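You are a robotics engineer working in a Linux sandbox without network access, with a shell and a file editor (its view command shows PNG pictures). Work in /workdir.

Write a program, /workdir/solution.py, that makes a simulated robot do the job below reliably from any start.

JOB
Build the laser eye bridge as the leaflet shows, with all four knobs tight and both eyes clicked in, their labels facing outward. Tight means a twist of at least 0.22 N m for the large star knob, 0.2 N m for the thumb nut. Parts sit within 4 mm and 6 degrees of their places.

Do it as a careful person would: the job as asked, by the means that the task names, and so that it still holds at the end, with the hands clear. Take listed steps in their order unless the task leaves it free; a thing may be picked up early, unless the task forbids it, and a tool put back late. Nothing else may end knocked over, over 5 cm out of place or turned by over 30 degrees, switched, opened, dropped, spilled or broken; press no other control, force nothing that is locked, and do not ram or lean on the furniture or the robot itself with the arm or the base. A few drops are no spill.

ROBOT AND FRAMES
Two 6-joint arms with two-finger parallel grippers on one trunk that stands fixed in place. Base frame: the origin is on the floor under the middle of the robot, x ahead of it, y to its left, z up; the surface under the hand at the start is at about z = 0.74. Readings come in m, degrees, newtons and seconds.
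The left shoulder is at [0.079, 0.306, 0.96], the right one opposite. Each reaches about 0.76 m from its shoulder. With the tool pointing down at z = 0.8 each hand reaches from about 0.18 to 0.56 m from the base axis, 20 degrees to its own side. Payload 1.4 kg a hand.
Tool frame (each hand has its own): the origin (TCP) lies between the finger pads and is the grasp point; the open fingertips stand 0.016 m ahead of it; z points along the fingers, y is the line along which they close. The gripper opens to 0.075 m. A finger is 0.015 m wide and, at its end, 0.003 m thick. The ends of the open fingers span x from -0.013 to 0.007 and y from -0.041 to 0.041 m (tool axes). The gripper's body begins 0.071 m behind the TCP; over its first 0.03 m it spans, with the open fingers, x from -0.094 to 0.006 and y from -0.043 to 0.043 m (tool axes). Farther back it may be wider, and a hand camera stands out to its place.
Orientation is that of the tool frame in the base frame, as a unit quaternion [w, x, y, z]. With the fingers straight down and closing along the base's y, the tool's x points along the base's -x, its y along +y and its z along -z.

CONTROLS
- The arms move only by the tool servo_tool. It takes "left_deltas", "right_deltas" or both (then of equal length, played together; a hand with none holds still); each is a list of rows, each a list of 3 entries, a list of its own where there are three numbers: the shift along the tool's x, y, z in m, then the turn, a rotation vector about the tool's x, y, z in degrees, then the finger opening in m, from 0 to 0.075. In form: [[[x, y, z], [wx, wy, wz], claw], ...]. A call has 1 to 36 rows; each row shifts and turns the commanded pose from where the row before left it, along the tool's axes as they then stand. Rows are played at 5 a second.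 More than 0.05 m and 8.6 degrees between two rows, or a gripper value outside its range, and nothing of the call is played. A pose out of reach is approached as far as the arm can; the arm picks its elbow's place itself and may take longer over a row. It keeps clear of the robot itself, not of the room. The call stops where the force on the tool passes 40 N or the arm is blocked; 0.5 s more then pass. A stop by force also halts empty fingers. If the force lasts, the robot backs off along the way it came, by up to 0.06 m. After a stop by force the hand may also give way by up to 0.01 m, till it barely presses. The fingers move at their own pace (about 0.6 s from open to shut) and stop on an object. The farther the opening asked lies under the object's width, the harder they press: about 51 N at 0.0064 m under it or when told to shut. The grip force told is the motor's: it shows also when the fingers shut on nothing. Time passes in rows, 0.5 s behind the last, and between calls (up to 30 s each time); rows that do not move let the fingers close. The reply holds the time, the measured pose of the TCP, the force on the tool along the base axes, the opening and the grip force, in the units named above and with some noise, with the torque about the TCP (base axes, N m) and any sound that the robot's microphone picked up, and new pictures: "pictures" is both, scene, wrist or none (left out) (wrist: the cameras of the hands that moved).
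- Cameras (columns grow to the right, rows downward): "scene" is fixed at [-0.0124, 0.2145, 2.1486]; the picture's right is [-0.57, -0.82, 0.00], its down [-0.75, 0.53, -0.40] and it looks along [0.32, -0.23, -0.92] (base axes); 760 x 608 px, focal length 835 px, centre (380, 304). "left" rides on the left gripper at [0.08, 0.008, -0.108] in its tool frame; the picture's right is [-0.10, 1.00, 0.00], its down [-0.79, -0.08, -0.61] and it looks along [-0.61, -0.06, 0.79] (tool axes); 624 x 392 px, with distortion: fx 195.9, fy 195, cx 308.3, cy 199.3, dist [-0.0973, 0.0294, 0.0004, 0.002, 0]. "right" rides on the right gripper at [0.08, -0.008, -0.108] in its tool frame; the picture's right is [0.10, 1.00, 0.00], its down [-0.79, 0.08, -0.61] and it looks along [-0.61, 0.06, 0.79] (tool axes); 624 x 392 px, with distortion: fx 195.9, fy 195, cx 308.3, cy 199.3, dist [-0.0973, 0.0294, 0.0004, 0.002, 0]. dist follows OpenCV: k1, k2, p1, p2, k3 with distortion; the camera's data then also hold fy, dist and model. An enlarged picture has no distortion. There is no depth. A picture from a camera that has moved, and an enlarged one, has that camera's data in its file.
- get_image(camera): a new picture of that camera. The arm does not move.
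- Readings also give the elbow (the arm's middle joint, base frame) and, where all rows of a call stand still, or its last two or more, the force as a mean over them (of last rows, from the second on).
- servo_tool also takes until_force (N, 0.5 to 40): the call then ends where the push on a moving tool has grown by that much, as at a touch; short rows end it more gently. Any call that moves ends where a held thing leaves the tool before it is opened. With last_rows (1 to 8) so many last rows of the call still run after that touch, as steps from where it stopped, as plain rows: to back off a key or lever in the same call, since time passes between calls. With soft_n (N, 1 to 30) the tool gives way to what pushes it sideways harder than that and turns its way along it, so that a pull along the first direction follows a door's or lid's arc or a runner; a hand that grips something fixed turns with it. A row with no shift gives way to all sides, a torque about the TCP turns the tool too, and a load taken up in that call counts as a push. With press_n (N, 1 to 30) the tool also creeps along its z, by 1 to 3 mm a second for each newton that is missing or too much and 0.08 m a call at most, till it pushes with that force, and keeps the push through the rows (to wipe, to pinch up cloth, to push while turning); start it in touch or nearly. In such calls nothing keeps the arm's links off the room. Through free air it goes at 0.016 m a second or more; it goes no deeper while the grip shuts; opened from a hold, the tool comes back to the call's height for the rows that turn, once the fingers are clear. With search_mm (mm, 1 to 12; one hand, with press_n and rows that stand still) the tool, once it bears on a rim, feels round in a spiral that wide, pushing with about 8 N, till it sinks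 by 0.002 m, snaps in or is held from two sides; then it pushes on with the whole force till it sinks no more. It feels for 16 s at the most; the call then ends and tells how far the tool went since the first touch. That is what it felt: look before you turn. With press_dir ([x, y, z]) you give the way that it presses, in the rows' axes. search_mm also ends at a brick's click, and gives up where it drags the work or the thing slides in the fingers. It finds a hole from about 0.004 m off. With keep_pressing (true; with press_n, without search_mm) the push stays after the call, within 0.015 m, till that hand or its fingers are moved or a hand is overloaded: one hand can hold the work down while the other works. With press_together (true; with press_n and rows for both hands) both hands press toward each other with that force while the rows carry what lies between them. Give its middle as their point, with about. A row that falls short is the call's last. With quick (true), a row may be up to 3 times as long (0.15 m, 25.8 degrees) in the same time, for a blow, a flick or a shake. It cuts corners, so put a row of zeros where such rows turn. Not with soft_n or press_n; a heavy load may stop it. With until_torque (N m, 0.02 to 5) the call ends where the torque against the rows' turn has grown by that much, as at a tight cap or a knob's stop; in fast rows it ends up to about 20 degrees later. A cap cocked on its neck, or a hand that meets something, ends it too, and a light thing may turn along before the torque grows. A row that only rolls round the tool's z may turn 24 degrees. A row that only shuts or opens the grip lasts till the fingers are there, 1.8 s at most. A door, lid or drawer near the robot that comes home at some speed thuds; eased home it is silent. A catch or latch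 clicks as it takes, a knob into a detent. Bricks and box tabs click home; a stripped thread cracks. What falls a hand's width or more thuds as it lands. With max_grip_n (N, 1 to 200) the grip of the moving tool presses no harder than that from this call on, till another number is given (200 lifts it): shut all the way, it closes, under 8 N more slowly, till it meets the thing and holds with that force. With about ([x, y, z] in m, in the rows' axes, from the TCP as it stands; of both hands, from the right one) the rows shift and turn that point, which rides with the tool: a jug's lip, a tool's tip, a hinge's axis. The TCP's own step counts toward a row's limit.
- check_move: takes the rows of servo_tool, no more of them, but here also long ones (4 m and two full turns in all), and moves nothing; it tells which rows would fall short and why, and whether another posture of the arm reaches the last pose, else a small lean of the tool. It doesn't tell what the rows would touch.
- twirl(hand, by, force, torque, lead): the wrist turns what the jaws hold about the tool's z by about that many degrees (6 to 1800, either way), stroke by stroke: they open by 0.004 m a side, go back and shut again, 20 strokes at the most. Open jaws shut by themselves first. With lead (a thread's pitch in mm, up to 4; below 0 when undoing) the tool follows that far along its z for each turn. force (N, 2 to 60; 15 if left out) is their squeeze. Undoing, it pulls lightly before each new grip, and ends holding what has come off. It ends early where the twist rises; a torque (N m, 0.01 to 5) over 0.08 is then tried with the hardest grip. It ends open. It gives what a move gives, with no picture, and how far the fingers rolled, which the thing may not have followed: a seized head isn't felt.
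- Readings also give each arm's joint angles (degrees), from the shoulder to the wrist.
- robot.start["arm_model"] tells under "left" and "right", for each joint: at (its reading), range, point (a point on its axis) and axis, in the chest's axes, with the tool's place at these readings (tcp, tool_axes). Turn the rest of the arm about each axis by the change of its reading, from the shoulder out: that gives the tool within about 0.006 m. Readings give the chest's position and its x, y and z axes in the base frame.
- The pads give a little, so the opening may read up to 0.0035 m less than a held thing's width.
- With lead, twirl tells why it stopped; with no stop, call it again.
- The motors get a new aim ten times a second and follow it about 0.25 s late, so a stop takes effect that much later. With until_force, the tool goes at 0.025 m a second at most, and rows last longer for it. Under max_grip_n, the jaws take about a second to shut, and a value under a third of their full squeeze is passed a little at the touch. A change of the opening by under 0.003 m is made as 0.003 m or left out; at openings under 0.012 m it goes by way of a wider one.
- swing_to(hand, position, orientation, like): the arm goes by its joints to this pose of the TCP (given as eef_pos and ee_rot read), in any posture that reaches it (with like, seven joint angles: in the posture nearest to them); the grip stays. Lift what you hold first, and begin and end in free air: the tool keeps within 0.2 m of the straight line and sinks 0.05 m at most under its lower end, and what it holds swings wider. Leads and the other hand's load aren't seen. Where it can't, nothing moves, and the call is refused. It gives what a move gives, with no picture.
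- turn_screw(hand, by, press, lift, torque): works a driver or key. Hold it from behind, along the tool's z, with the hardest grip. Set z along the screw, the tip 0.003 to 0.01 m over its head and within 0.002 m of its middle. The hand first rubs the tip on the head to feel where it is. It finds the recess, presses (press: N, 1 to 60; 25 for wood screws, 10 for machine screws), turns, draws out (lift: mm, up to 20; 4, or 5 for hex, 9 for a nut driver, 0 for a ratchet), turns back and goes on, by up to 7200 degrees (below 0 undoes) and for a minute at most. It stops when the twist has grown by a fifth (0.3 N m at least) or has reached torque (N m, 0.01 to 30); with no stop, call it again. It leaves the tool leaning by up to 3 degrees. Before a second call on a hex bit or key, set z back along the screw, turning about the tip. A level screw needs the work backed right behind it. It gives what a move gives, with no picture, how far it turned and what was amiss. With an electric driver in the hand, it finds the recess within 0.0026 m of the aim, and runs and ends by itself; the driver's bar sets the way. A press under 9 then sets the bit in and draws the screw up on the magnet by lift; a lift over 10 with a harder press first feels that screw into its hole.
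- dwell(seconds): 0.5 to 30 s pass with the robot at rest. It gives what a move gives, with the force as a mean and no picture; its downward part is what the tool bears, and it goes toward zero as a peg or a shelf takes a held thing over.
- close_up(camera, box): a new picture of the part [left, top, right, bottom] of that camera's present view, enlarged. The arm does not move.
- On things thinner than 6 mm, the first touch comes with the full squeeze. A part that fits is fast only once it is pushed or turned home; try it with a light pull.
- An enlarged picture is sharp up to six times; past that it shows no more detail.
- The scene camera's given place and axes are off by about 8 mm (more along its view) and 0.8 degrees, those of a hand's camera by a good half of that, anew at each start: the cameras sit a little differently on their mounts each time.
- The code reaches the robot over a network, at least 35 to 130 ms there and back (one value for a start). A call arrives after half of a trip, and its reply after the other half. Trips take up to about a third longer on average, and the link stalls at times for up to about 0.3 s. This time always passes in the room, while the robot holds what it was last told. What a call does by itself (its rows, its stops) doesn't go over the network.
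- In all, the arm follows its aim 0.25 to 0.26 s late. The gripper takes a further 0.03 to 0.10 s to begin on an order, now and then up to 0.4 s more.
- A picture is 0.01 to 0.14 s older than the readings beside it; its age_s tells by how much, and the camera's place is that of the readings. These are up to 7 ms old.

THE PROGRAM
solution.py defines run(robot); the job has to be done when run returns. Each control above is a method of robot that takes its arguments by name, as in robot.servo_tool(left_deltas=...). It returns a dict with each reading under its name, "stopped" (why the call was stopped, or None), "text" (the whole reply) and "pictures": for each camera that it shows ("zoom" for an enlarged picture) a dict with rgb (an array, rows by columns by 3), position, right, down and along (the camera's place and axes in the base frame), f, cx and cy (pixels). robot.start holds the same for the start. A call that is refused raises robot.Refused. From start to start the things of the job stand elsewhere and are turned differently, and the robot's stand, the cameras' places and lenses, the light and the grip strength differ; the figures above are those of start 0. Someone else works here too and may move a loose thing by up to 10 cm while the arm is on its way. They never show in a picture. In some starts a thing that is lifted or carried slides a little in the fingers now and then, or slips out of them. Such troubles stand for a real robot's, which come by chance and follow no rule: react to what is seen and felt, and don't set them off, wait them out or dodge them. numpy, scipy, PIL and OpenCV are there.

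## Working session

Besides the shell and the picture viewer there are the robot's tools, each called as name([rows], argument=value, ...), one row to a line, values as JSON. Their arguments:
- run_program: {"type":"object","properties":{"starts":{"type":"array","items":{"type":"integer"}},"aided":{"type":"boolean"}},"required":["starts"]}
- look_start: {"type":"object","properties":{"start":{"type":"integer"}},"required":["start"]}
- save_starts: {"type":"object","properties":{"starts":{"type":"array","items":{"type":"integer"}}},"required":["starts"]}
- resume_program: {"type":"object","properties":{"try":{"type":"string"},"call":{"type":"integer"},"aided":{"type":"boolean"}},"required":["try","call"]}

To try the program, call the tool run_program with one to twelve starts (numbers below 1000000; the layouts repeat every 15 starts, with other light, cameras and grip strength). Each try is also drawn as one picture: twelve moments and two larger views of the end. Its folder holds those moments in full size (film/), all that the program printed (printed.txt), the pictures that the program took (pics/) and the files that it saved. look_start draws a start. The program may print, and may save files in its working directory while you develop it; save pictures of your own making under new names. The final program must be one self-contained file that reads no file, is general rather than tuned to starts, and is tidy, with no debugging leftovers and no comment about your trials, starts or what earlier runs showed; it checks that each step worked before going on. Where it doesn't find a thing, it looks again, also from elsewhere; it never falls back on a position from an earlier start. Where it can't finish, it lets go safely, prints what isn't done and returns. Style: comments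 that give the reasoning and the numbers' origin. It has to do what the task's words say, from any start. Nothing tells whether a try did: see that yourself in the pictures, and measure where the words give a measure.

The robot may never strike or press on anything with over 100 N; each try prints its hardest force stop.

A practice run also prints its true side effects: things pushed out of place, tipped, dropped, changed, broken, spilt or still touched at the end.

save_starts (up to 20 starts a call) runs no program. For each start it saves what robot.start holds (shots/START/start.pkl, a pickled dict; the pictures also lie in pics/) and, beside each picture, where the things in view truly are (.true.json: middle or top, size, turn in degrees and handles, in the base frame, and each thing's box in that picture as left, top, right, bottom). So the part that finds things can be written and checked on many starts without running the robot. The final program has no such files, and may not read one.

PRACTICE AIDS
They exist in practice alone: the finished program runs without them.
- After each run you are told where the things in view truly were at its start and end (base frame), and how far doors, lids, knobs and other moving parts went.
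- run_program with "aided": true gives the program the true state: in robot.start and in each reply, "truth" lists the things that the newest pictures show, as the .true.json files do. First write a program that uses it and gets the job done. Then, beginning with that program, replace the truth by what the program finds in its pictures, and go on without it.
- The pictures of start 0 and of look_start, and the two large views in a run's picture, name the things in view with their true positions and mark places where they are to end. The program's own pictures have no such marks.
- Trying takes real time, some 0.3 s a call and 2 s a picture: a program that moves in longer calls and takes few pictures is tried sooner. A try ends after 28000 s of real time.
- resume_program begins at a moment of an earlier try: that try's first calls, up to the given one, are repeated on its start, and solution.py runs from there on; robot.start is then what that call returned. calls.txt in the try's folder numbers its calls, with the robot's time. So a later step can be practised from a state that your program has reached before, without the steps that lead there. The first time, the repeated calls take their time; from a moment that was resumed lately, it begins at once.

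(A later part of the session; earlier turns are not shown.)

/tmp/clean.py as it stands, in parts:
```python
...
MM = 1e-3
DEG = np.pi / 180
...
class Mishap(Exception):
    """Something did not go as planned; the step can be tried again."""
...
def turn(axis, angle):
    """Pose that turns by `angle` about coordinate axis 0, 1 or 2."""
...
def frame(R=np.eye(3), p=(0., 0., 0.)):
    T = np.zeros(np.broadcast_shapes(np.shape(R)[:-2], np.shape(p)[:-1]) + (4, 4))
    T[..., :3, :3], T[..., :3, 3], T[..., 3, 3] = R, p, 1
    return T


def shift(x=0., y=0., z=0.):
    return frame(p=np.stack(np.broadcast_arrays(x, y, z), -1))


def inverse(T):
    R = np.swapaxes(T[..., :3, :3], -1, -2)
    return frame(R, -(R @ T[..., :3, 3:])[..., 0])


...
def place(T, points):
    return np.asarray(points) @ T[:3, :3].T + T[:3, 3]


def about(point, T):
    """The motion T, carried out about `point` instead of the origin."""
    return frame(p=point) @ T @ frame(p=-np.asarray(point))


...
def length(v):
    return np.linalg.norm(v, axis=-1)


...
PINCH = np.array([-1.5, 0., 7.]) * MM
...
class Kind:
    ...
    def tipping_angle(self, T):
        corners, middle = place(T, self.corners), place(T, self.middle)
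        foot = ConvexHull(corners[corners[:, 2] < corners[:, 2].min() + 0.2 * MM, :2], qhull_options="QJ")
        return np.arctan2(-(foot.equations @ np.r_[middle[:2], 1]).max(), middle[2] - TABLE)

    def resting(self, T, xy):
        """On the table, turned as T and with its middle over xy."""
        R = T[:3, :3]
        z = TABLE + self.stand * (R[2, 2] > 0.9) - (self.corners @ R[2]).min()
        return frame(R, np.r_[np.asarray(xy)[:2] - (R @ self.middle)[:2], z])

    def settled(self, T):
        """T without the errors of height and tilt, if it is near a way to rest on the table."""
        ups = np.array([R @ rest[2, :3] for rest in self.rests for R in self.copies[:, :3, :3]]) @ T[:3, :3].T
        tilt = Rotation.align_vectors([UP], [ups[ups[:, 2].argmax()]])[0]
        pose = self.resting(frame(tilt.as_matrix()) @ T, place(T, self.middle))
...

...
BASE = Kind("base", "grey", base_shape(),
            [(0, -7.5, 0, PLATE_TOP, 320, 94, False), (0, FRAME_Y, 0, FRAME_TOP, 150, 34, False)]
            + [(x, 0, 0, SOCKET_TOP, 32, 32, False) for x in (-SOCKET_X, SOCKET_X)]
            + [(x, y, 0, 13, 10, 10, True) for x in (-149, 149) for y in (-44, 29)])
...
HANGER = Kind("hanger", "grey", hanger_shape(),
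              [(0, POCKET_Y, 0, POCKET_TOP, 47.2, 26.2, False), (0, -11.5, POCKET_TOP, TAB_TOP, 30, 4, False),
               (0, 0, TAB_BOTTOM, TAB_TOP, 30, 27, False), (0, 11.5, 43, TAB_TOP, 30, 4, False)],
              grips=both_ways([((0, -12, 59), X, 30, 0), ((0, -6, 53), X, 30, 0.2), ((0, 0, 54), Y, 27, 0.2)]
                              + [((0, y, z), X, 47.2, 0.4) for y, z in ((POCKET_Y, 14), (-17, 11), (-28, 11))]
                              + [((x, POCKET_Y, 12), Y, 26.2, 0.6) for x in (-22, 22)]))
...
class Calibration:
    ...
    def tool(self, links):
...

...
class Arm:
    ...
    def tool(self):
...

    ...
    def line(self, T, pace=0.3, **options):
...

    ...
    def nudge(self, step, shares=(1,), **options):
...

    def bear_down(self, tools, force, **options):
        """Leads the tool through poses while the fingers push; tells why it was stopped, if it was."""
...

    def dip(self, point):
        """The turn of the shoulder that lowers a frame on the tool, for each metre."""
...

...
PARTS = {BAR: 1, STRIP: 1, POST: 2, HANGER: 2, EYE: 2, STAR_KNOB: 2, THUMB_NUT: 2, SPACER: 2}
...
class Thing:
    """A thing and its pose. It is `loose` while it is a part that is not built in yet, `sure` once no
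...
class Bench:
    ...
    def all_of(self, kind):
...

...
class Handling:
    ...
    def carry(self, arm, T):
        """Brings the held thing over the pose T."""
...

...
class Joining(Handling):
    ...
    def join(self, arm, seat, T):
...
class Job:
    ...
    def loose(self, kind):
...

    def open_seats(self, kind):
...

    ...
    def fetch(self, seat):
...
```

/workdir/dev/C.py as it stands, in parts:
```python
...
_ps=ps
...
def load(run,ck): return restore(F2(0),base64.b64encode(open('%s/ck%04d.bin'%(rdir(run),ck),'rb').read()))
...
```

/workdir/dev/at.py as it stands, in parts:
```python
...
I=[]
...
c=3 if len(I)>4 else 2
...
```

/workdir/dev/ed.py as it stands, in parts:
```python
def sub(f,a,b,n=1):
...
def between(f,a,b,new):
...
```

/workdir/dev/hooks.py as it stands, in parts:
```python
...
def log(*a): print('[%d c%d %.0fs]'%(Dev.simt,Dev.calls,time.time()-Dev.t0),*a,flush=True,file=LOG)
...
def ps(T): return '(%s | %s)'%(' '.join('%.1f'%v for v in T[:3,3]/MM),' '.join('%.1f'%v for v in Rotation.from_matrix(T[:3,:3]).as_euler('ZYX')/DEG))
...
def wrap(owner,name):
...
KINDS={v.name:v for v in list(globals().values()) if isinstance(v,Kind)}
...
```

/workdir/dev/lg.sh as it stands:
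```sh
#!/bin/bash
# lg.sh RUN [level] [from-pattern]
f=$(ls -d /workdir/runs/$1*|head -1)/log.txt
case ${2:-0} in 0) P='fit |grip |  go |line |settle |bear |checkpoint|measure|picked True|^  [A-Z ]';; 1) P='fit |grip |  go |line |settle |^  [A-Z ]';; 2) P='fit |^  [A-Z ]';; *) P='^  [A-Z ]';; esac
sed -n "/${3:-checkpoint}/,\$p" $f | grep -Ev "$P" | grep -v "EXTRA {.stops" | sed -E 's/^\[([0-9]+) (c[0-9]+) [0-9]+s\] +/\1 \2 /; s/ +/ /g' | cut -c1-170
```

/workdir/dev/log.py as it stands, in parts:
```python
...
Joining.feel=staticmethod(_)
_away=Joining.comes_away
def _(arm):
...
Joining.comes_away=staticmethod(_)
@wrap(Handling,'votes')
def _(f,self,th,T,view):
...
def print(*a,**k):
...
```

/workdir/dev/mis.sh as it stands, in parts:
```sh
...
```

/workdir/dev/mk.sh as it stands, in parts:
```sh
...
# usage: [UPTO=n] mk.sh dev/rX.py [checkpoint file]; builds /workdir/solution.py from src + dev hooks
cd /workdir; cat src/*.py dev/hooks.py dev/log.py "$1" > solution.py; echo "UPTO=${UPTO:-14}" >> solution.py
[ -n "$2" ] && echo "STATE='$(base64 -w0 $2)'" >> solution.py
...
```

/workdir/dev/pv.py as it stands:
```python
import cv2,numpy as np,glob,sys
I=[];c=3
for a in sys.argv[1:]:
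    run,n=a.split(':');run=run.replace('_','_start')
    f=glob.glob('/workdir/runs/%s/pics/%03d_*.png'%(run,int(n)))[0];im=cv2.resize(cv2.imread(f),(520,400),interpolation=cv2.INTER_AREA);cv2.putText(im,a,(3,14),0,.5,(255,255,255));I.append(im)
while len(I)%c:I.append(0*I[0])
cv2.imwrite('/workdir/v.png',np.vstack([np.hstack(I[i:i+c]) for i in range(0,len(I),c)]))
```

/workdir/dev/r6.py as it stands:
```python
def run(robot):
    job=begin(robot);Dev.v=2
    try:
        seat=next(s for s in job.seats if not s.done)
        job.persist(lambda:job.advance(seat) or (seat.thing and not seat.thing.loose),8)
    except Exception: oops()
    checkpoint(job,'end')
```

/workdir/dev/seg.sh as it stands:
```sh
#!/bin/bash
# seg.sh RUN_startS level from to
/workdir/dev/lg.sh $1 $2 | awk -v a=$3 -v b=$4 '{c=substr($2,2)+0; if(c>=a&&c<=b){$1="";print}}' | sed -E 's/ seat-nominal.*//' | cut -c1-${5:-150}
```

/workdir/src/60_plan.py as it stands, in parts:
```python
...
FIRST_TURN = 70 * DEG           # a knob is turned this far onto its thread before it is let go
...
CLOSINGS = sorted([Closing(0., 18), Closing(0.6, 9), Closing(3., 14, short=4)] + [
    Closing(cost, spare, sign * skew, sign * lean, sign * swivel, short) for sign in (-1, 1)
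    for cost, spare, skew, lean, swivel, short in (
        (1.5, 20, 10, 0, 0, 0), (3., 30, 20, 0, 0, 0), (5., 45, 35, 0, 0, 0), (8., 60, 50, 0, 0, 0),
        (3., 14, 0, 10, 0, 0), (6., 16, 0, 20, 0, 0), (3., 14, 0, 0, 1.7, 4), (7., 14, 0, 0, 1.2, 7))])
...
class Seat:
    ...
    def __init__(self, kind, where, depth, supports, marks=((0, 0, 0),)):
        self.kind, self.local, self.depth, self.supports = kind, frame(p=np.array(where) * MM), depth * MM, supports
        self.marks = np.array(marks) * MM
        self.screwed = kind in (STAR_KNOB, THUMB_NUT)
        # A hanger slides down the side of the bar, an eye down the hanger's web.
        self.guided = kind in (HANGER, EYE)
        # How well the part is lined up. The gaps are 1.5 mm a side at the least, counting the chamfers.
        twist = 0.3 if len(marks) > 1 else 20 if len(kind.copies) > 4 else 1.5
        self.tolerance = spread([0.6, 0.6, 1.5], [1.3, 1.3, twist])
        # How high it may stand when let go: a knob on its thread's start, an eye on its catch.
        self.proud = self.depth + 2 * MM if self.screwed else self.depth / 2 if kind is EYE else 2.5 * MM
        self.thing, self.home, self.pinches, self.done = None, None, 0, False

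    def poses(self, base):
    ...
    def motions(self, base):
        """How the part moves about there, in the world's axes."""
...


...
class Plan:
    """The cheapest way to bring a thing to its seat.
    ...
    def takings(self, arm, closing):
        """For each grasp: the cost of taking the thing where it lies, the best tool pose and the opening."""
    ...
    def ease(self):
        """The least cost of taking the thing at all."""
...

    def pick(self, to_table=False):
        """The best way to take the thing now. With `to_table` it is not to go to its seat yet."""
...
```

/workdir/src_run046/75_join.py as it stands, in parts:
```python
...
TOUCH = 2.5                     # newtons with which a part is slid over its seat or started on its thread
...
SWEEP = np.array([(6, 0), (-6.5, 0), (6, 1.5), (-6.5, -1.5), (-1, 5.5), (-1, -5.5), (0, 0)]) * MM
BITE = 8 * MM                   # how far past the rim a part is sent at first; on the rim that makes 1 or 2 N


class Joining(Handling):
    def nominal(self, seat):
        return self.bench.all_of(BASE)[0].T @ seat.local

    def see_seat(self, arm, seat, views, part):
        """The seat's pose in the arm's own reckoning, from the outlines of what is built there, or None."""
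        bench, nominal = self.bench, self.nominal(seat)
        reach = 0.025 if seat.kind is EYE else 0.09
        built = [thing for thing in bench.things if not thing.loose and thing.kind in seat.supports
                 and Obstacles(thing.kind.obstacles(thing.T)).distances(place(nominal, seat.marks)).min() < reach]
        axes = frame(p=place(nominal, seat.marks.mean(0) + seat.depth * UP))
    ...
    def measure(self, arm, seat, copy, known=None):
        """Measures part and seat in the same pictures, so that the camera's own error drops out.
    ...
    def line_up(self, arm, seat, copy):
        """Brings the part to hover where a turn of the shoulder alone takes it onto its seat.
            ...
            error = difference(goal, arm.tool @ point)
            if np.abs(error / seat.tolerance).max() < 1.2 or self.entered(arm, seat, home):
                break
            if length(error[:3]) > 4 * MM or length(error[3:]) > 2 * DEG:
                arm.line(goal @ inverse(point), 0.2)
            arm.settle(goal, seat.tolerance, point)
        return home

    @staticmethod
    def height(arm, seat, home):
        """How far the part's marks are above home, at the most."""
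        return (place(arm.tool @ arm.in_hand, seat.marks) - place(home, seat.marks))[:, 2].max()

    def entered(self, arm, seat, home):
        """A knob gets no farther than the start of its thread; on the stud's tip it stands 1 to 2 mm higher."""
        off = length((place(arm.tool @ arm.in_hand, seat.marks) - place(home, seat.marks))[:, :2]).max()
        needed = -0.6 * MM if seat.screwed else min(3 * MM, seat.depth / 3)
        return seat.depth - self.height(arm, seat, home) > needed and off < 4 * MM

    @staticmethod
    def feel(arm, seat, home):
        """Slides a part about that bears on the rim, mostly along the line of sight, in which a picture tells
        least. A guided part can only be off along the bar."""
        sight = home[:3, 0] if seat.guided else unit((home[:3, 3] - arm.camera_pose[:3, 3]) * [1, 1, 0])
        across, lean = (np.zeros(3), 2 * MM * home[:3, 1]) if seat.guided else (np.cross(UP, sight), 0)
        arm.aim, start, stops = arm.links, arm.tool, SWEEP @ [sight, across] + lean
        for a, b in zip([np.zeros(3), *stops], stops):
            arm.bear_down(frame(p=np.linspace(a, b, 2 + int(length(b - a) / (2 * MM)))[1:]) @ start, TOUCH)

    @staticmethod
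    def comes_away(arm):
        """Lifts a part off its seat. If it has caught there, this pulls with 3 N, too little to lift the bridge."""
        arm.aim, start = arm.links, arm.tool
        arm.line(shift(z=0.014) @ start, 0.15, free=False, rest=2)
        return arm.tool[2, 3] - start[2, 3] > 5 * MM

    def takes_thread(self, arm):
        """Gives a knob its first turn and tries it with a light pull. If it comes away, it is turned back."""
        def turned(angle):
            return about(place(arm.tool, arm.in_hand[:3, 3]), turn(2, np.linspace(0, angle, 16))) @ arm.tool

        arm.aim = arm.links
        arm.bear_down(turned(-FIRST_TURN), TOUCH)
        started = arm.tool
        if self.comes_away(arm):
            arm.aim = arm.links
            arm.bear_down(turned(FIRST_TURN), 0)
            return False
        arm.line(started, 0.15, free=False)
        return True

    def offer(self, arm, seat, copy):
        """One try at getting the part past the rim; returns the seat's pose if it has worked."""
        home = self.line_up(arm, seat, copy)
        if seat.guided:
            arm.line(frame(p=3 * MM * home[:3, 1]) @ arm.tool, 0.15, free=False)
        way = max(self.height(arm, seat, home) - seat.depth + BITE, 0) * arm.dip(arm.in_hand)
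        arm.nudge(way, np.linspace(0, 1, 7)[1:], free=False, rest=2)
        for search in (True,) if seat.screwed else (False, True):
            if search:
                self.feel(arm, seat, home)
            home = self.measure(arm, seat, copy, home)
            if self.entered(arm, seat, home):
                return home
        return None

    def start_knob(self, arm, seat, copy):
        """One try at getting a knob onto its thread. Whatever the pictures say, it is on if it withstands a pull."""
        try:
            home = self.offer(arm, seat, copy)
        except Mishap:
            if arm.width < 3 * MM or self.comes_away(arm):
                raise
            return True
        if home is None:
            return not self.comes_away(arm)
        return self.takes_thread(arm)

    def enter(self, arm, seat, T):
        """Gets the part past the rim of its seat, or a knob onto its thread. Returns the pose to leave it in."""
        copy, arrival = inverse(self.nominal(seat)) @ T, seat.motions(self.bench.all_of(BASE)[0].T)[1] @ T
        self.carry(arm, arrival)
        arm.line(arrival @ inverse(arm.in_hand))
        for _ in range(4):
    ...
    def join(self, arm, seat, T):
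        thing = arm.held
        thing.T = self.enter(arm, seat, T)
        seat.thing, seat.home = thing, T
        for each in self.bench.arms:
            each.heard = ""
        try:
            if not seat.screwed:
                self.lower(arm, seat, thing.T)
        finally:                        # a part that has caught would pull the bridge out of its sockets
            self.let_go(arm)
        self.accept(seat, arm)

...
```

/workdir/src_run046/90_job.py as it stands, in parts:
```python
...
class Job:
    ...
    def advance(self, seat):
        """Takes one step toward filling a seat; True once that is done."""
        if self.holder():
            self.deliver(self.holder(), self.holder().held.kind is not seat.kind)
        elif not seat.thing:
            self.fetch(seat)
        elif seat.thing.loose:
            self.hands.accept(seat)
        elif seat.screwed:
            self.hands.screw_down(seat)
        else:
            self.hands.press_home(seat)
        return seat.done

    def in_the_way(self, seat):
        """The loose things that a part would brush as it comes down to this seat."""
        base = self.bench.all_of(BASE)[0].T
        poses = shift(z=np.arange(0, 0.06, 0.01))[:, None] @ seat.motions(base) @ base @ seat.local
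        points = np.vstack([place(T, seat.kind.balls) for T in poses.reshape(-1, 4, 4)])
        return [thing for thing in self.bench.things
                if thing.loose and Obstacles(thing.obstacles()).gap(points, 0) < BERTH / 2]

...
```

```bash
cd /workdir && dev/mis.sh 046_start71 75 | cut -c1-150; dev/mis.sh "046_start7[679]" 75 | cut -c1-150; for s in 72 73 74 75 78; do dev/mis.sh 046_start$s 75 | awk '{c=substr($1,2)+0; if(c<350)print}' | cut -c1-150; done
```

```text
== 046_start71 done 9
c78 scan scene +leaflet [864. -96. 808.] up[ 0. -0. 1.] +reflector strip [ 416. -327. 749.] up[-0. -0. 1.] +thumb nut [461. 305. 755.] up[ 0. -0. 1.] 
c427 the star knob does not go into its seat
c742 STOPPED servo_tool stopped in row 13 (right hand): the held thing left the tool
c743 the right hand did not get there (stopped in row 13 (right hand): the held thing left the tool
c752 scan scene +hanger [ 409. -281. 756.] up[ 0. 0.9 -0.5]
c755 SIGHT hanger True [-6.17 4.77 2.51 | -0.12 -0.15 0.10] pic 311
c757 SIGHT hanger True [6.67 -5.08 -4.06 | 0.09 0.37 -0.12] pic 313
c969 the hanger is out of reach
c986 scan right +hanger [ 409. -281. 755.] up[-0. 0.9 -0.5]
c986 the hanger is out of reach
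c1000 scan right +hanger [ 409. -281. 756.] up[-0. 0.9 -0.5]
c1000 the hanger is out of reach
c1016 scan right +hanger [ 409. -281. 756.] up[ 0. 0.9 -0.5]
c1016 the hanger is out of reach
c1031 scan right +hanger [ 409. -281. 756.] up[-0. 0.9 -0.5]
c1031 the hanger is out of reach
c1045 scan right +hanger [ 409. -281. 756.] up[-0. 0.9 -0.5]
c1045 the hanger is out of reach
c1060 scan right +hanger [ 409. -281. 755.] up[-0. 0.9 -0.5]
c1060 the hanger is out of reach
c1074 scan right +hanger [ 409. -282. 756.] up[-0. 0.9 -0.5]
c1074 the hanger is out of reach
c1090 scan right +hanger [ 409. -281. 755.] up[ 0. 0.9 -0.5]
c1090 the hanger is out of reach
c1105 scan right +hanger [ 409. -281. 756.] up[-0. 0.9 -0.5]
c1105 the hanger is out of reach
c1121 scan right +hanger [ 407. -281. 756.] up[ 0. 0.9 -0.5]
c1121 the hanger is out of reach
c1135 scan right +hanger [ 409. -280. 756.] up[-0. 0.9 -0.5]
c1135 the hanger is out of reach
c1149 scan right +hanger [ 409. -281. 755.] up[-0. 0.9 -0.5]
c1149 the hanger is out of reach
c1163 scan right +hanger [ 408. -281. 756.] up[-0. 0.9 -0.5]
c1163 the hanger is out of reach
c1180 scan right +hanger [ 407. -281. 756.] up[-0. 0.9 -0.5]
c1180 the hanger is out of reach
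c1194 scan right +hanger [ 409. -281. 756.] up[-0. 0.9 -0.5]
c1194 the hanger is out of reach
c1208 scan right +hanger [ 409. -280. 756.] up[-0. 0.9 -0.5]
c1208 the hanger is out of reach
c1224 scan right +hanger [ 409. -281. 755.] up[ 0. 0.9 -0.5]
c1224 the hanger is out of reach
c1239 scan right +hanger [ 407. -281. 757.] up[-0. 0.9 -0.5]
c1239 the hanger is out of reach
c1254 scan right +hanger [ 408. -281. 757.] up[-0. 0.9 -0.5]
c1254 the hanger is out of reach
c1270 scan right +hanger [ 409. -281. 755.] up[ 0. 0.9 -0.5]
c1270 the hanger is out of reach
c1284 scan right +hanger [ 408. -281. 757.] up[-0. 0.9 -0.5]
c1284 the hanger is out of reach
c1300 scan right +hanger [ 409. -281. 756.] up[-0. 0.9 -0.5]
c1300 the hanger is out of reach
c1315 scan right +hanger [ 409. -281. 756.] up[ 0. 0.9 -0.5]
c1315 the hanger is out of reach
== 046_start76 done 14
c77 scan scene +leaflet [805. -7. 808.] up[ 0. -0. 1.] +reflector strip [ 712. -451. 748.] up[0. 0. 1.] +spacer [732. 271. 749.] up[0. 0. 1.] +spacer 
c343 STOPPED servo_tool stopped in row 5 (right hand): the held thing left the tool
c344 the right hand did not get there (stopped in row 5 (right hand): the held thing left the tool
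c353 scan scene +star knob [428. -21. 756.] up[ 0. -0. 1.]
c724 STOPPED servo_tool stopped in row 4 (right hand): the force on the tool passed its limit at 40 N (the readings are from after the stop)
c725 the right hand did not get there (stopped in row 4 (right hand): the force on the tool passed its limit at 40 N (the readings are from after the 
c1186 EXTRA {'heard': 'snap'}
c1205 ASIDE laser eye
c1225 scan right +laser eye [ 361. -108. 749.] up[-0. 1. -0.]
c1319 EXTRA {'heard': 'snap'}
== 046_start77 done 14
c78 scan scene +leaflet [854. 102. 808.] up[-0. -0. 1.] +reflector strip [ 387. -476. 748.] up[-0. 0. 1.] +spacer [611. 410. 749.] up[0. 0. 1.] +thumb
c1231 EXTRA {'heard': 'snap'}
c1264 SIGHT laser eye True [6.42 0.07 0.13 | 0.02 0.22 1.76] pic 612
c1309 EXTRA {'heard': 'snap'}
== 046_start79 done 14
c77 scan scene +leaflet [847. 0. 809.] up[ 0. -0. 1.] +reflector strip [ 316. -426. 750.] up[-0. 0. 1.] +spacer [555. 272. 749.] up[ 0. -0. 1.] +thumb
c413 the cross bar does not go into its seat
c1289 EXTRA {'heard': 'snap'} x2
== 046_start72 done 6
c205 SIGHT post True [-1.59 -0.98 5.94 | 0.11 -0.03 0.00] pic 76
c276 SIGHT spacer False [0.00 0.00 0.00 | 0.00 0.00 0.00] pic 0
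c280 scan scene +spacer [430. 466. 749.] up[-0. 0. 1.]
== 046_start73 done 7
c75 scan scene +leaflet [ 786. -122. 808.] up[-0. -0. 1.] +reflector strip [ 616. -476. 748.] up[-0. 0. 1.] +spacer [598. 158. 749.] up[ 0. -0. 1.] +s
<run_path>.GiveUp: the star knob is nowhere to be seen
== 046_start74 done 6
c77 scan scene +leaflet [840. -89. 809.] up[-0. -0. 1.] +reflector strip [ 708. -535. 748.] up[-0. -0. 1.] +spacer [583. 76. 749.] up[0. 0. 1.] +space
== 046_start75 done 6
c75 scan scene +leaflet [842. -9. 808.] up[-0. -0. 1.] +reflector strip [ 458. -433. 748.] up[-0. -0. 1.] +thumb nut [553. 249. 756.] up[-0. -0. 1.] +
== 046_start78 done 6
c77 scan scene +leaflet [820. 79. 809.] up[ 0. -0. 1.] +reflector strip [ 525. -213. 750.] up[-0. 0. 1.] +thumb nut [386. 342. 756.] up[0. 0. 1.] +spa
```

```bash
cd /workdir && cp -r runs/046_start76/pics keep/046_76; dev/seg.sh 046_start71 1 735 775 170; dev/seg.sh 046_start76 2 700 735 150 | grep -v "bear 2.5"; ls runs/046_start71/ck*.bin | sed 's/.*ck//' | tr '\n' ' ' | cut -c150-330; python dev/pv.py 046_71:755 046_71:757 046_71:986
```

```text
 c741 picked True moved [0.22 0.11 -0.21 | -0.03 0.31 0.02] in hand pinch [ 0.29 0.07 53.89]
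 c741 === checkpoint 741 hanger held
 c742 STOPPED servo_tool stopped in row 13 (right hand): the held thing left the tool; the commanded pose is now the measured one
 c743 PRINT Step not done, as the right hand did not get there (stopped in row 13 (right hand): the held thing left the tool; the commanded pose is now the measured o
 c744 === checkpoint 744 hanger
 c748 scan scene
 c752 scan scene +hanger [ 409. -281. 756.] up[ 0. 0.9 -0.5]
 c752 PICK hanger [ 581.81 -187.69 759.49] right cost 11.5 tilt 15 open 45 pinch [-0. -0. 54.]
 c755 SIGHT hanger True [-6.17 4.77 2.51 | -0.12 -0.15 0.10] pic 311
 c757 SIGHT hanger True [6.67 -5.08 -4.06 | 0.09 0.37 -0.12] pic 313
 c765 picked True moved [0.17 0.68 -1.15 | -0.07 0.10 -0.13] in hand pinch [ 2.68 0.03 52.86]
 c765 === checkpoint 765 hanger held
 c765 PUT hanger (485.4 -411.1 740.0 | -60.0 0.0 0.0)
 c775 put True [-0.79 -0.38 -0.96 | -0.14 0.21 0.26]
 c775 === checkpoint 775 hanger
 c700 bear 0.0 err [0.30 0.69 0.87 | -0.02 0.19 2.41] F [-3.9, -1.4, -1.2] tw 0.55 w 33.9
 c702 grip 47.2 -> 46.8 0.0 moved [-0.02 -0.17 0.13 | -0.02 -0.07 -0.02]
 c704 gauge star knob 0.2 [1.23 0.15 -0.21 | -0.30 0.28 -80.16]
 c705 line err [0.89 -1.14 -2.56 | -0.16 0.24 -0.27] F [0.5, 0.2, -2.4] sag [-0.06 -0.85 -0.02 0.51 -0.54 -0.12]
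 c705 === checkpoint 705 hanger
 c706 scan scene
 c706 PICK hanger [357.51 -18.76 759.68] right cost 5.9 tilt 25 open 45 pinch [ 0. 0. 54.]
 c707 go left [52. 5. 96. 69. 1. 7.] err [ 0.14 -1.2 -0.33 0.62 -0.61 0. ] 5s
 c708 grip 45.0 -> 44.5 0.0 moved [0.27 0.19 0.10 | 0.05 -0.07 0.02]
 c709 go right [ 59. 47. 79. 64. 19. -55.] err [-0.22 0.21 0.67 -0.1 -1.01 -0.02] 13s
 c711 line err [0.98 2.12 2.67 | 0.45 -0.82 -0.25] F [-1.8, -1.5, 1.5] sag [-0.04 0.13 -0.15 0.15 0.52 0.33]
 c713 line err [1.60 1.03 2.38 | 0.30 -0.45 0.09] F [0.0, -0.3, 1.6] sag [-0.05 0.02 -0.16 0.08 0.59 0.31]
 c714 settle [1.60 1.03 2.38 | 0.30 -0.45 0.09] -> [0.05 0.87 0.17 | 0.90 0.62 -0.38] True 1
 c716 grip 0.0 -> 26.6 55.6 moved [0.26 0.40 1.03 | -0.09 -0.13 -0.05]
 c717 line err [-0.41 0.85 0.55 | 0.11 -0.13 -0.14] F [-0.1, -0.3, -2.4] sag [ 0.1 0.03 -0.21 0.11 0.61 0.45]
 c718 picked True moved [0.92 2.13 -1.33 | 0.22 -0.33 0.02] in hand pinch [-2.72 -0.36 53.47]
 c718 === checkpoint 718 hanger held
 c719 go right [ 18. 39. 59. 70. -26. 111.] err [-0.28 0.65 -1.35 1.22 0.41 -0.43] 8s
 c721 line err [-3.58 -0.86 0.71 | -0.69 0.12 0.39] F [3.4, 0.2, 4.9] sag [ 0.24 -0.31 0.8 -0.44 0.6 0.65]
 c723 measure: part-home [-6.73 1.20 21.45 | 0.73 -0.13 -0.36] depth 12.5
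 c724 STOPPED servo_tool stopped in row 4 (right hand): the force on the tool passed its limit at 40 N (the readings are from after the stop); the com
 c725 PRINT Step not done, as the right hand did not get there (stopped in row 4 (right hand): the force on the tool passed its limit at 40 N (the rea
 c727 line err [0.68 1.55 6.33 | 0.77 -0.52 0.44] F [-1.5, -0.8, -1.2] sag [ 0.24 -0.29 -0.14 -0.01 0.31 0.4 ]
 c727 === checkpoint 727 hanger held
 c728 go right [ 18. 39. 60. 70. -26. 111.] err [ 0.18 0.01 -0.45 0.08 0.26 0.66] 2s
 c730 line err [-0.07 -1.83 0.49 | -0.36 0.27 -0.23] F [1.8, -0.1, 2.8] sag [ 0.19 -0.29 0.01 0.21 0.18 -0.11]
 c732 measure: part-home [-9.89 1.37 20.89 | 0.35 -0.34 0.21] depth 12.5
 c733 line err [2.52 -1.07 1.21 | 0.25 -0.28 -0.25] F [-4.9, -1.0, -1.6] sag [ 0.1 -0.27 -0.07 0.16 0.14 -0.1 ]
 c734 settle [2.54 -1.05 1.21 | 0.25 -0.28 -0.25] -> [0.55 0.14 0.81 | 0.68 0.48 0.10] True 1
bin 0429.bin 0458.bin 0569.bin 0582.bin 0611.bin 0728.bin 0741.bin 0744.bin 0765.bin 0775.bin 0787.bin 0968.bin 0970.bin 0987.bin 1001.bin 1017.bin 1032.bin 1046.bin 1061.bin 1075.bTraceback (most recent call last):
  File "/workdir/dev/pv.py", line 5, in <module>
    f=glob.glob('/workdir/runs/%s/pics/%03d_*.png'%(run,int(n)))[0];im=cv2.resize(cv2.imread(f),(520,400),interpolation=cv2.INTER_AREA);cv2.putText(im,a,(3,14),0,.5,(255,255,255));I.append(im)
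      ~~~~~~~~~~~~~~~~~~~~~~~~~~~~~~~~~~~~~~~~~~~~~~~~~~~~~~~~~~^^^
IndexError: list index out of range
```

View /workdir/v.png

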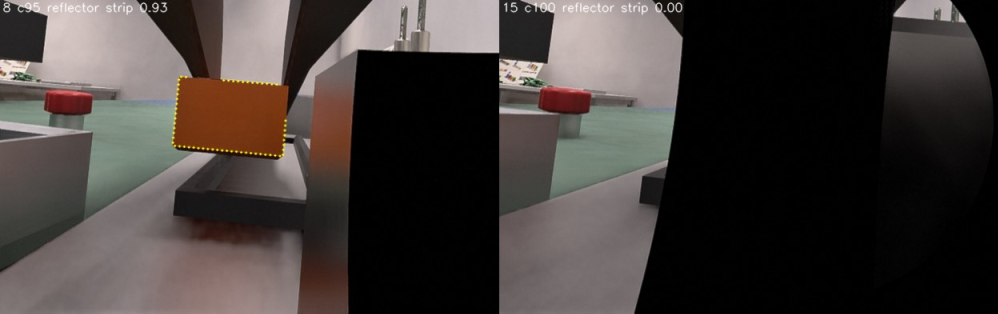

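```bash
cd /workdir && ls runs/046_start71/pics | wc -l; ls keep/046_71 | sed -n 1,3p; ls runs/046_start71/pics | grep "^9[0-9][0-9]" | head -5; cat > dev/t53.py <<'E'
exec(open('/workdir/dev/C.py').read())
j=load('046_start71',968);b=j.bench
t=j.loose(HANGER)[0];seat=j.open_seats(HANGER)[0]
print(ps(t.T),t.T[2,:3],'settled',t.kind.settled(t.T) is not t.T,[(r[2,:3].round(2),round(HANGER.tipping_angle(r)/DEG)) for r in HANGER.rests])
p=Plan(b,t,seat);print('ease',p.ease());c=p.pick();print(c.cost,len(p.places),np.isfinite(p.togo).sum())
for r in HANGER.rests:
    I=[i for i in range(1,len(p.places)) if p.places[i][0][2,:3]@r[2,:3]>.99]
    if I: print(r[2,:3].round(2),len(I),p.togo[I].min())
for cl in CLOSINGS:
    for a in b.arms:
        cs=p.takings(a,cl)[0];k=np.isfinite(cs)
        if k.any(): print(cl,a.name,k.sum(),np.unique((HANGER.grasps[k]@frame(p=PINCH))[:,:3,3].round(3),axis=0)/MM)
E
python dev/t53.py | head -30; python dev/at.py 046_71:755 046_71:757
```

```text
1122
000_left.json
000_left.png
000_right.json
909_zoom.json
909_zoom.png
910_zoom.json
910_zoom.png
923_zoom.json
(416.2 -279.5 781.2 | -80.3 -0.0 121.7) [ 0.    0.85 -0.53] settled True [(array([0., 0., 1.]), 23), (array([-0.  , -0.88,  0.47]), 40), (array([-0.93, -0.36, -0.  ]), 2), (array([0., 1., 0.]), 7), (array([1., 0., 0.]), 5), (array([-1.,  0.,  0.]), 5), (array([ 0.93, -0.36,  0.  ]), 2), (array([ 0.  ,  0.85, -0.53]), 25)]
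ease 0.5190570999537243
inf 379 253
[0. 0. 1.] 126 7.016577092585088
[-0.   -0.88  0.47] 126 6.604347153766904
[ 0.    0.85 -0.53] 126 inf
Closing(cost=0.0, spare=18, skew=0, lean=0, swivel=0, short=0) right 34 [[  0. -28.  11.]
 [  0. -22.  14.]
 [  0. -17.  11.]]
Closing(cost=0.6, spare=9, skew=0, lean=0, swivel=0, short=0) right 34 [[  0. -28.  11.]
 [  0. -22.  14.]
 [  0. -17.  11.]]
Closing(cost=1.5, spare=20, skew=-10, lean=0, swivel=0, short=0) right 33 [[  0. -28.  11.]
 [  0. -22.  14.]
 [  0. -17.  11.]]
Closing(cost=1.5, spare=20, skew=10, lean=0, swivel=0, short=0) right 34 [[  0. -28.  11.]
 [  0. -22.  14.]
 [  0. -17.  11.]]
Closing(cost=3.0, spare=14, skew=0, lean=-10, swivel=0, short=0) right 33 [[  0. -28.  11.]
 [  0. -22.  14.]
 [  0. -17.  11.]]
Closing(cost=3.0, spare=14, skew=0, lean=0, swivel=-1.7, short=4) right 38 [[  0. -28.  11.]
 [  0. -22.  14.]
 [  0. -17.  11.]
 [  0.  -6.  53.]]
Closing(cost=3.0, spare=14, skew=0, lean=0, swivel=0, short=4) right 39 [[  0. -28.  11.]
 [  0. -22.  14.]
 [  0. -17.  11.]
 [  0.  -6.  53.]]
Closing(cost=3.0, spare=14, skew=0, lean=0, swivel=1.7, short=4) right 39 [[  0. -28.  11.]
046_71:755 fit hanger q 0.95 n 430 [-6.15 4.76 2.00 | -0.14 -0.20 0.10] pic 310
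046_71:757 fit hanger q 0.94 n 466 [6.74 -5.13 -2.06 | -0.05 0.16 -0.12] pic 312
```

```bash
cd /workdir && cat > dev/t54.py <<'E'
exec(open('/workdir/dev/C.py').read())
from multiprocessing import Pool
def one(name):
    kind=KINDS[name];out=[]
    j=load('046_start71',int(sorted(glob.glob('/workdir/runs/046_start71/ck*'))[0][-8:-4]));b=j.bench
    b.things=[t for t in b.things if not t.loose];seat=j.open_seats(kind)[0]
    for r in kind.rests:
        row=[]
        for xy,h in (((.41,-.28),.3),((.33,.1),1.5),((.5,-.4),2.9),((.38,-.05),4.2)):
            t=Thing(kind,kind.resting(turn(2,h)@r,xy));b.things.append(t);p=Plan(b,t,seat);row.append('%.0f/%.0f'%(p.pick().cost,p.ease()));b.things.remove(t)
        out.append('%s %s tip %.0f: %s'%(name,r[2,:3].round(2),kind.tipping_angle(r)/DEG,' '.join(row)))
    return '\n'.join(out)
for l in Pool(2).map(one,sys.argv[1:] or [k.name for k in PARTS]): print(l)
E
time python dev/t54.py
```

```text
multiprocessing.pool.RemoteTraceback: 
"""
Traceback (most recent call last):
  File "/workdir/dev/t54.py", line 11, in one
    out.append('%s %s tip %.0f: %s'%(name,r[2,:3].round(2),kind.tipping_angle(r)/DEG,' '.join(row)))
                                                           ~~~~~~~~~~~~~~~~~~^^^
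  File "/workdir/src/30_things.py", line 219, in tipping_angle
    foot = ConvexHull(corners[corners[:, 2] < corners[:, 2].min() + 0.2 * MM, :2], qhull_options="QJ")
  File "scipy/spatial/_qhull.pyx", line 2492, in scipy.spatial._qhull.ConvexHull.__init__
  File "scipy/spatial/_qhull.pyx", line 356, in scipy.spatial._qhull._Qhull.__init__
scipy.spatial._qhull.QhullError: QH6214 qhull input error: not enough points(1) to construct initial simplex (need 3)

While executing:  | qhull i QJ
Options selected for Qhull 2020.2.r 2020/08/31:
  run-id 1704420065  incidence  _maxoutside  0

"""

The above exception was the direct cause of the following exception:

Traceback (most recent call last):
  File "/workdir/dev/t54.py", line 13, in <module>
    for l in Pool(2).map(one,sys.argv[1:] or [k.name for k in PARTS]): print(l)
             ~~~~~~~~~~~^^^^^^^^^^^^^^^^^^^^^^^^^^^^^^^^^^^^^^^^^^^^^
scipy.spatial._qhull.QhullError: QH6214 qhull input error: not enough points(1) to construct initial simplex (need 3)

While executing:  | qhull i QJ
Options selected for Qhull 2020.2.r 2020/08/31:
  run-id 1704420065  incidence  _maxoutside  0


real	1m2.060s
user	1m41.887s
sys	0m4.649s
```

```bash
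cd /workdir && sed -i "s/ tip %.0f:/:/; s/kind.tipping_angle(r)\/DEG,//" dev/t54.py; time python dev/t54.py
```

```text
cross bar [0. 0. 1.]: 3/0 3/0 3/0 3/0
cross bar [-1.  0.  0.]: 17/1 4/1 5/1 4/2
cross bar [-0. -1.  0.]: 13/0 inf/1 13/1 inf/1
cross bar [ 0.  0. -1.]: inf/0 inf/0 inf/0 inf/0
reflector strip [0. 0. 1.]: 4/0 3/0 3/0 3/0
reflector strip [-1.  0.  0.]: inf/0 6/0 10/0 13/0
reflector strip [0. 1. 0.]: inf/0 inf/1 inf/0 inf/0
reflector strip [ 0.  0. -1.]: inf/0 inf/0 inf/0 inf/0
post [0. 0. 1.]: 1/0 1/0 1/0 1/0
post [ 0.97  0.26 -0.  ]: 10/1 4/1 10/1 5/1
post [-0.97  0.26  0.  ]: 9/1 4/1 3/1 4/1
post [0.71 0.71 0.  ]: 4/1 3/1 10/1 4/1
hanger [0. 0. 1.]: 2/0 6/0 2/0 1/0
hanger [-0.   -0.88  0.47]: 1/0 2/0 2/1 2/0
hanger [-0.93 -0.36 -0.  ]: 11/1 inf/1 9/1 9/1
hanger [0. 1. 0.]: 10/0 10/0 10/1 7/0
hanger [1. 0. 0.]: 3/0 3/0 inf/0 8/0
hanger [-1.  0.  0.]: 17/0 4/1 9/0 6/0
hanger [ 0.93 -0.36  0.  ]: 3/1 3/1 18/1 12/1
hanger [ 0.    0.85 -0.53]: inf/1 inf/1 inf/1 inf/1
laser eye [0. 0. 1.]: 2/0 6/0 2/0 1/0
laser eye [0. 1. 0.]: 9/0 10/0 9/0 7/0
laser eye [-1.  0.  0.]: 8/0 3/0 7/0 6/0
laser eye [-0. -1.  0.]: 2/0 3/0 3/0 3/0
laser eye [1. 0. 0.]: 3/0 3/0 8/0 8/0
laser eye [ 0.  0. -1.]: 9/0 9/0 11/0 9/0
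star knob [0. 0. 1.]: 1/0 1/0 1/0 1/0
star knob [-0.83  0.    0.56]: 1/0 3/0 6/0 4/0
star knob [-0.75  0.43  0.5 ]: 2/1 5/1 8/1 6/1
star knob [-0.87  0.5   0.  ]: 9/2 6/2 10/2 10/2
star knob [-0.  0. -1.]: inf/1 inf/1 inf/1 inf/1
thumb nut [0. 0. 1.]: 1/0 1/0 1/0 1/0
thumb nut [-0.96  0.    0.27]: 2/0 3/0 7/0 4/0
thumb nut [-0.85  0.49  0.18]: 3/2 4/2 9/2 6/2
thumb nut [-0.87  0.5   0.  ]: inf/2 4/2 13/2 8/2
thumb nut [-0.  0. -1.]: inf/1 inf/1 inf/1 inf/1
spacer [0. 0. 1.]: 1/0 1/0 1/0 1/0
spacer [0.71 0.71 0.  ]: 3/0 3/0 3/0 3/0
real	1m3.508s
user	1m53.425s
sys	0m4.971s
```

```bash
cd /workdir && python - <<'E'
exec(open('dev/ed.py').read())
between('75','    @staticmethod\n    def comes_away','    @staticmethod\n    def lower','''    @staticmethod
    def lift_off(arm, way):
        arm.aim = arm.links
        arm.line(shift(z=way) @ arm.tool, 0.15, free=False, rest=2)

    def caught(self, arm, seat):
        """Tries a knob with a light pull. The arm gives, so its readings serve only if the pictures tell nothing."""
        start = arm.tool
        self.lift_off(arm, PULL)
        try:
            stays = self.entered(arm, seat, self.measure(arm, seat, np.eye(4)), 1.5 * MM)
        except Mishap:
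            stays = arm.width > 3 * MM and arm.tool[2, 3] - start[2, 3] < 0.7 * PULL
        if stays:
            arm.line(start, 0.15, free=False)
        return stays

    def offer(self, arm, seat, copy, home):
        """One try at getting a lined-up part past the rim; returns the seat's pose if it has worked."""
        if seat.guided:
            arm.line(frame(p=3 * MM * home[:3, 1]) @ arm.tool, 0.15, free=False)
        way = max(self.height(arm, seat, home) - seat.depth + BITE, 0) * arm.dip(arm.in_hand)
        arm.nudge(way, np.linspace(0, 1, 7)[1:], free=False, rest=2)
        for search in (True,) if seat.screwed else (False, True):
            if search:
                self.feel(arm, seat, home)
            home = self.measure(arm, seat, copy, home)
            if self.entered(arm, seat, home):
                return home
        return None

    def start_knob(self, arm, seat, copy, home):
        """One try at getting a lined-up knob onto its thread; True if it has worked."""
        def turn_by(angle, force):
            arm.aim, axis = arm.links, place(arm.tool, arm.in_hand[:3, 3])
            arm.bear_down(about(axis, turn(2, np.linspace(0, -angle, 16))) @ arm.tool, force)

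        try:
            home = self.offer(arm, seat, copy, home)
        except Mishap:
            if self.caught(arm, seat):          # a thread can take at the first touch
                return True
            raise
        if home is None:
            return self.caught(arm, seat)
        turn_by(FIRST_TURN, TOUCH)
        if self.caught(arm, seat):
            return True
        turn_by(-FIRST_TURN, 0)
        return False

    def enter(self, arm, seat, T):
        """Gets the part past the rim of its seat, or a knob onto its thread. Returns the pose to leave it in."""
        copy, arrival = inverse(self.nominal(seat)) @ T, seat.motions(self.bench.all_of(BASE)[0].T)[1] @ T
        self.carry(arm, arrival)
        arm.line(arrival @ inverse(arm.in_hand))
        for _ in range(4):
            home = self.line_up(arm, seat, copy)
            if not seat.screwed:
                home = self.offer(arm, seat, copy, home)
                if home is not None:
                    return home
                self.lift_off(arm, 0.014)
            elif self.start_knob(arm, seat, copy, home):
                return arm.tool @ arm.in_hand
        raise Mishap("the %s does not go into its seat" % seat.kind.name)

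''')
sub('75','''    def entered(self, arm, seat, home):''','''    def entered(self, arm, seat, home, leeway=0.):''')
sub('75','''self.height(arm, seat, home) > needed and off''','''self.height(arm, seat, home) > needed - leeway and off''')
sub('75','''

class Joining''','''PULL = 7 * MM                   # how far a knob is led up to try it; much more would lift the post from its socket


class Joining''')
sub('75','''1 or 2 N
PULL''','''1 or 2 N
PULL''')
# dropped on its seat
sub('75','''        thing = arm.held
        thing.T = self.enter(arm, seat, T)
        seat.thing, seat.home = thing, T
''','''        thing = arm.held
        seat.offered, seat.home = thing, T
        thing.T = self.enter(arm, seat, T)
        seat.thing, seat.offered = thing, None
''')
sub('60','''        self.thing, self.home, self.pinches, self.done = None, None, 0, False
''','''        # The part that is on its way here, the part that was left here, and the pose that it is to have.
        self.offered, self.thing, self.home = None, None, None
        self.pinches, self.done = 0, False
''')
sub('90','''        elif not seat.thing:
            self.fetch(seat)
''','''        elif seat.offered in self.bench.lost:
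            self.reclaim(seat)
        elif not seat.thing:
            self.fetch(seat)
''')
sub('90','''    def in_the_way(self''','''    def reclaim(self, seat):
        """A part that has left the hand right over its seat may have dropped onto it."""
        thing, seat.offered = seat.offered, None
        if length(thing.T[:3, 3] - seat.home[:3, 3]) < seat.depth + 0.025:
            self.bench.lost.remove(thing)
            self.bench.things.append(thing)
            seat.thing = thing

    def in_the_way(self''')
between('dev/log.py','_away=Joining','@wrap(Handling,\'votes\')','''@wrap(Joining,'caught')
def _(f,self,arm,seat):
    r=f(self,arm,seat);log('  CAUGHT',r);return r
''')
E
sed -n 1,14p src/75_join.py; ls runs/046_start75/ck03* runs/042_start67/ck06*; head -3 runs/043_start67/log.txt; dev/mk.sh dev/r6.py runs/046_start75/ck0305.bin
```

```text
# ----------------------------------------------------------------------------------------------
# Joining a held part to the bridge
# ----------------------------------------------------------------------------------------------

HOVER = 4 * MM                  # the gap at which a part is lined up
TOUCH = 2.5                     # newtons with which a part is slid over its seat or started on its thread
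# Where such a slide leads, along and across the line of sight. The part trails it by some 4 mm.
SWEEP = np.array([(6, 0), (-6.5, 0), (6, 1.5), (-6.5, -1.5), (-1, 5.5), (-1, -5.5), (0, 0)]) * MM
BITE = 8 * MM                   # how far past the rim a part is sent at first; on the rim that makes 1 or 2 N
PULL = 7 * MM                   # how far a knob is led up to try it; much more would lift the post from its socket


class Joining(Handling):
    def nominal(self, seat):
runs/042_start67/ck0616.bin
runs/042_start67/ck0620.bin
runs/046_start75/ck0305.bin
runs/046_start75/ck0380.bin
[921 c581 703s] === checkpoint 581 star knob held
[926 c582 708s]   go left [-31.  24.  81.  38. -13. -21.] err [ 0.26  0.26  0.74 -0.78  0.82  0.17] 5s
[926 c583 708s]     fit star knob q 0.97 n 163 [0.73 0.06 -0.08 | 0.06 0.04 0.13] pic 268
```

resume_program(try="046_start75", call=305)

```text
start 75: the program ran to its end; ended at 497 s after 33 calls; force stops 0; side effects: none; picture: runs/047_start75/film.png
truly, at the start (base frame, m): cross bar middle [0.665, -0.28, 0.754], turned -100.0 degrees; bridge post middle [0.63, 0.22, 0.823], turned -90.0 degrees; height spacer middle [0.45, 0.337, 0.749], turned -55.0 degrees; sensor hanger middle [0.31, -0.345, 0.769], turned -74.0 degrees; bridge post middle [0.63, 0.16, 0.823], turned -90.0 degrees; height spacer middle [0.31, 0.256, 0.749], turned -21.0 degrees; sensor hanger middle [0.319, -0.466, 0.769], turned -38.0 degrees; reflector strip middle [0.45, -0.437, 0.748], turned -104.0 degrees; large star knob middle [0.672, 0.023, 0.753], turned 63.0 degrees; thumb nut middle [0.553, 0.244, 0.753], turned -95.0 degrees; laser eye middle [0.558, -0.557, 0.748], turned -10.0 degrees; large star knob middle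 [0.461, 0.251, 0.753], turned 108.0 degrees; thumb nut middle [0.309, 0.096, 0.753], turned -121.0 degrees; laser eye middle [0.414, -0.272, 0.748], turned -101.0 degrees
truly, at the end (base frame, m): cross bar middle [0.506, -0.1, 0.893], turned -90.0 degrees; bridge post middle [0.505, -0.225, 0.827], turned -91.0 degrees; height spacer middle [0.506, 0.025, 0.87], turned -143.0 degrees; sensor hanger middle [0.31, -0.345, 0.769], turned -74.0 degrees; bridge post middle [0.505, 0.025, 0.827], turned -90.0 degrees; height spacer middle [0.505, -0.225, 0.87], turned -70.0 degrees; sensor hanger middle [0.319, -0.466, 0.769], turned -38.0 degrees; reflector strip middle [0.483, -0.1, 0.756], turned -90.0 degrees; large star knob middle [0.672, 0.023, 0.753], turned 63.0 degrees; thumb nut middle [0.553, 0.244, 0.753], turned -95.0 degrees; laser eye middle [0.558, -0.557, 0.748], turned -10.0 degrees; large star knob middle [0.505, -0.225, 0.916], turned 11.0 degrees; thumb nut middle [0.309, 0.096, 0.753], turned -121.0 degrees; laser eye middle [0.414, -0.272, 0.748], turned -101.0 degrees; leaflet middle [0.827, -0.016, 0.873], turned -94.0 degrees
```

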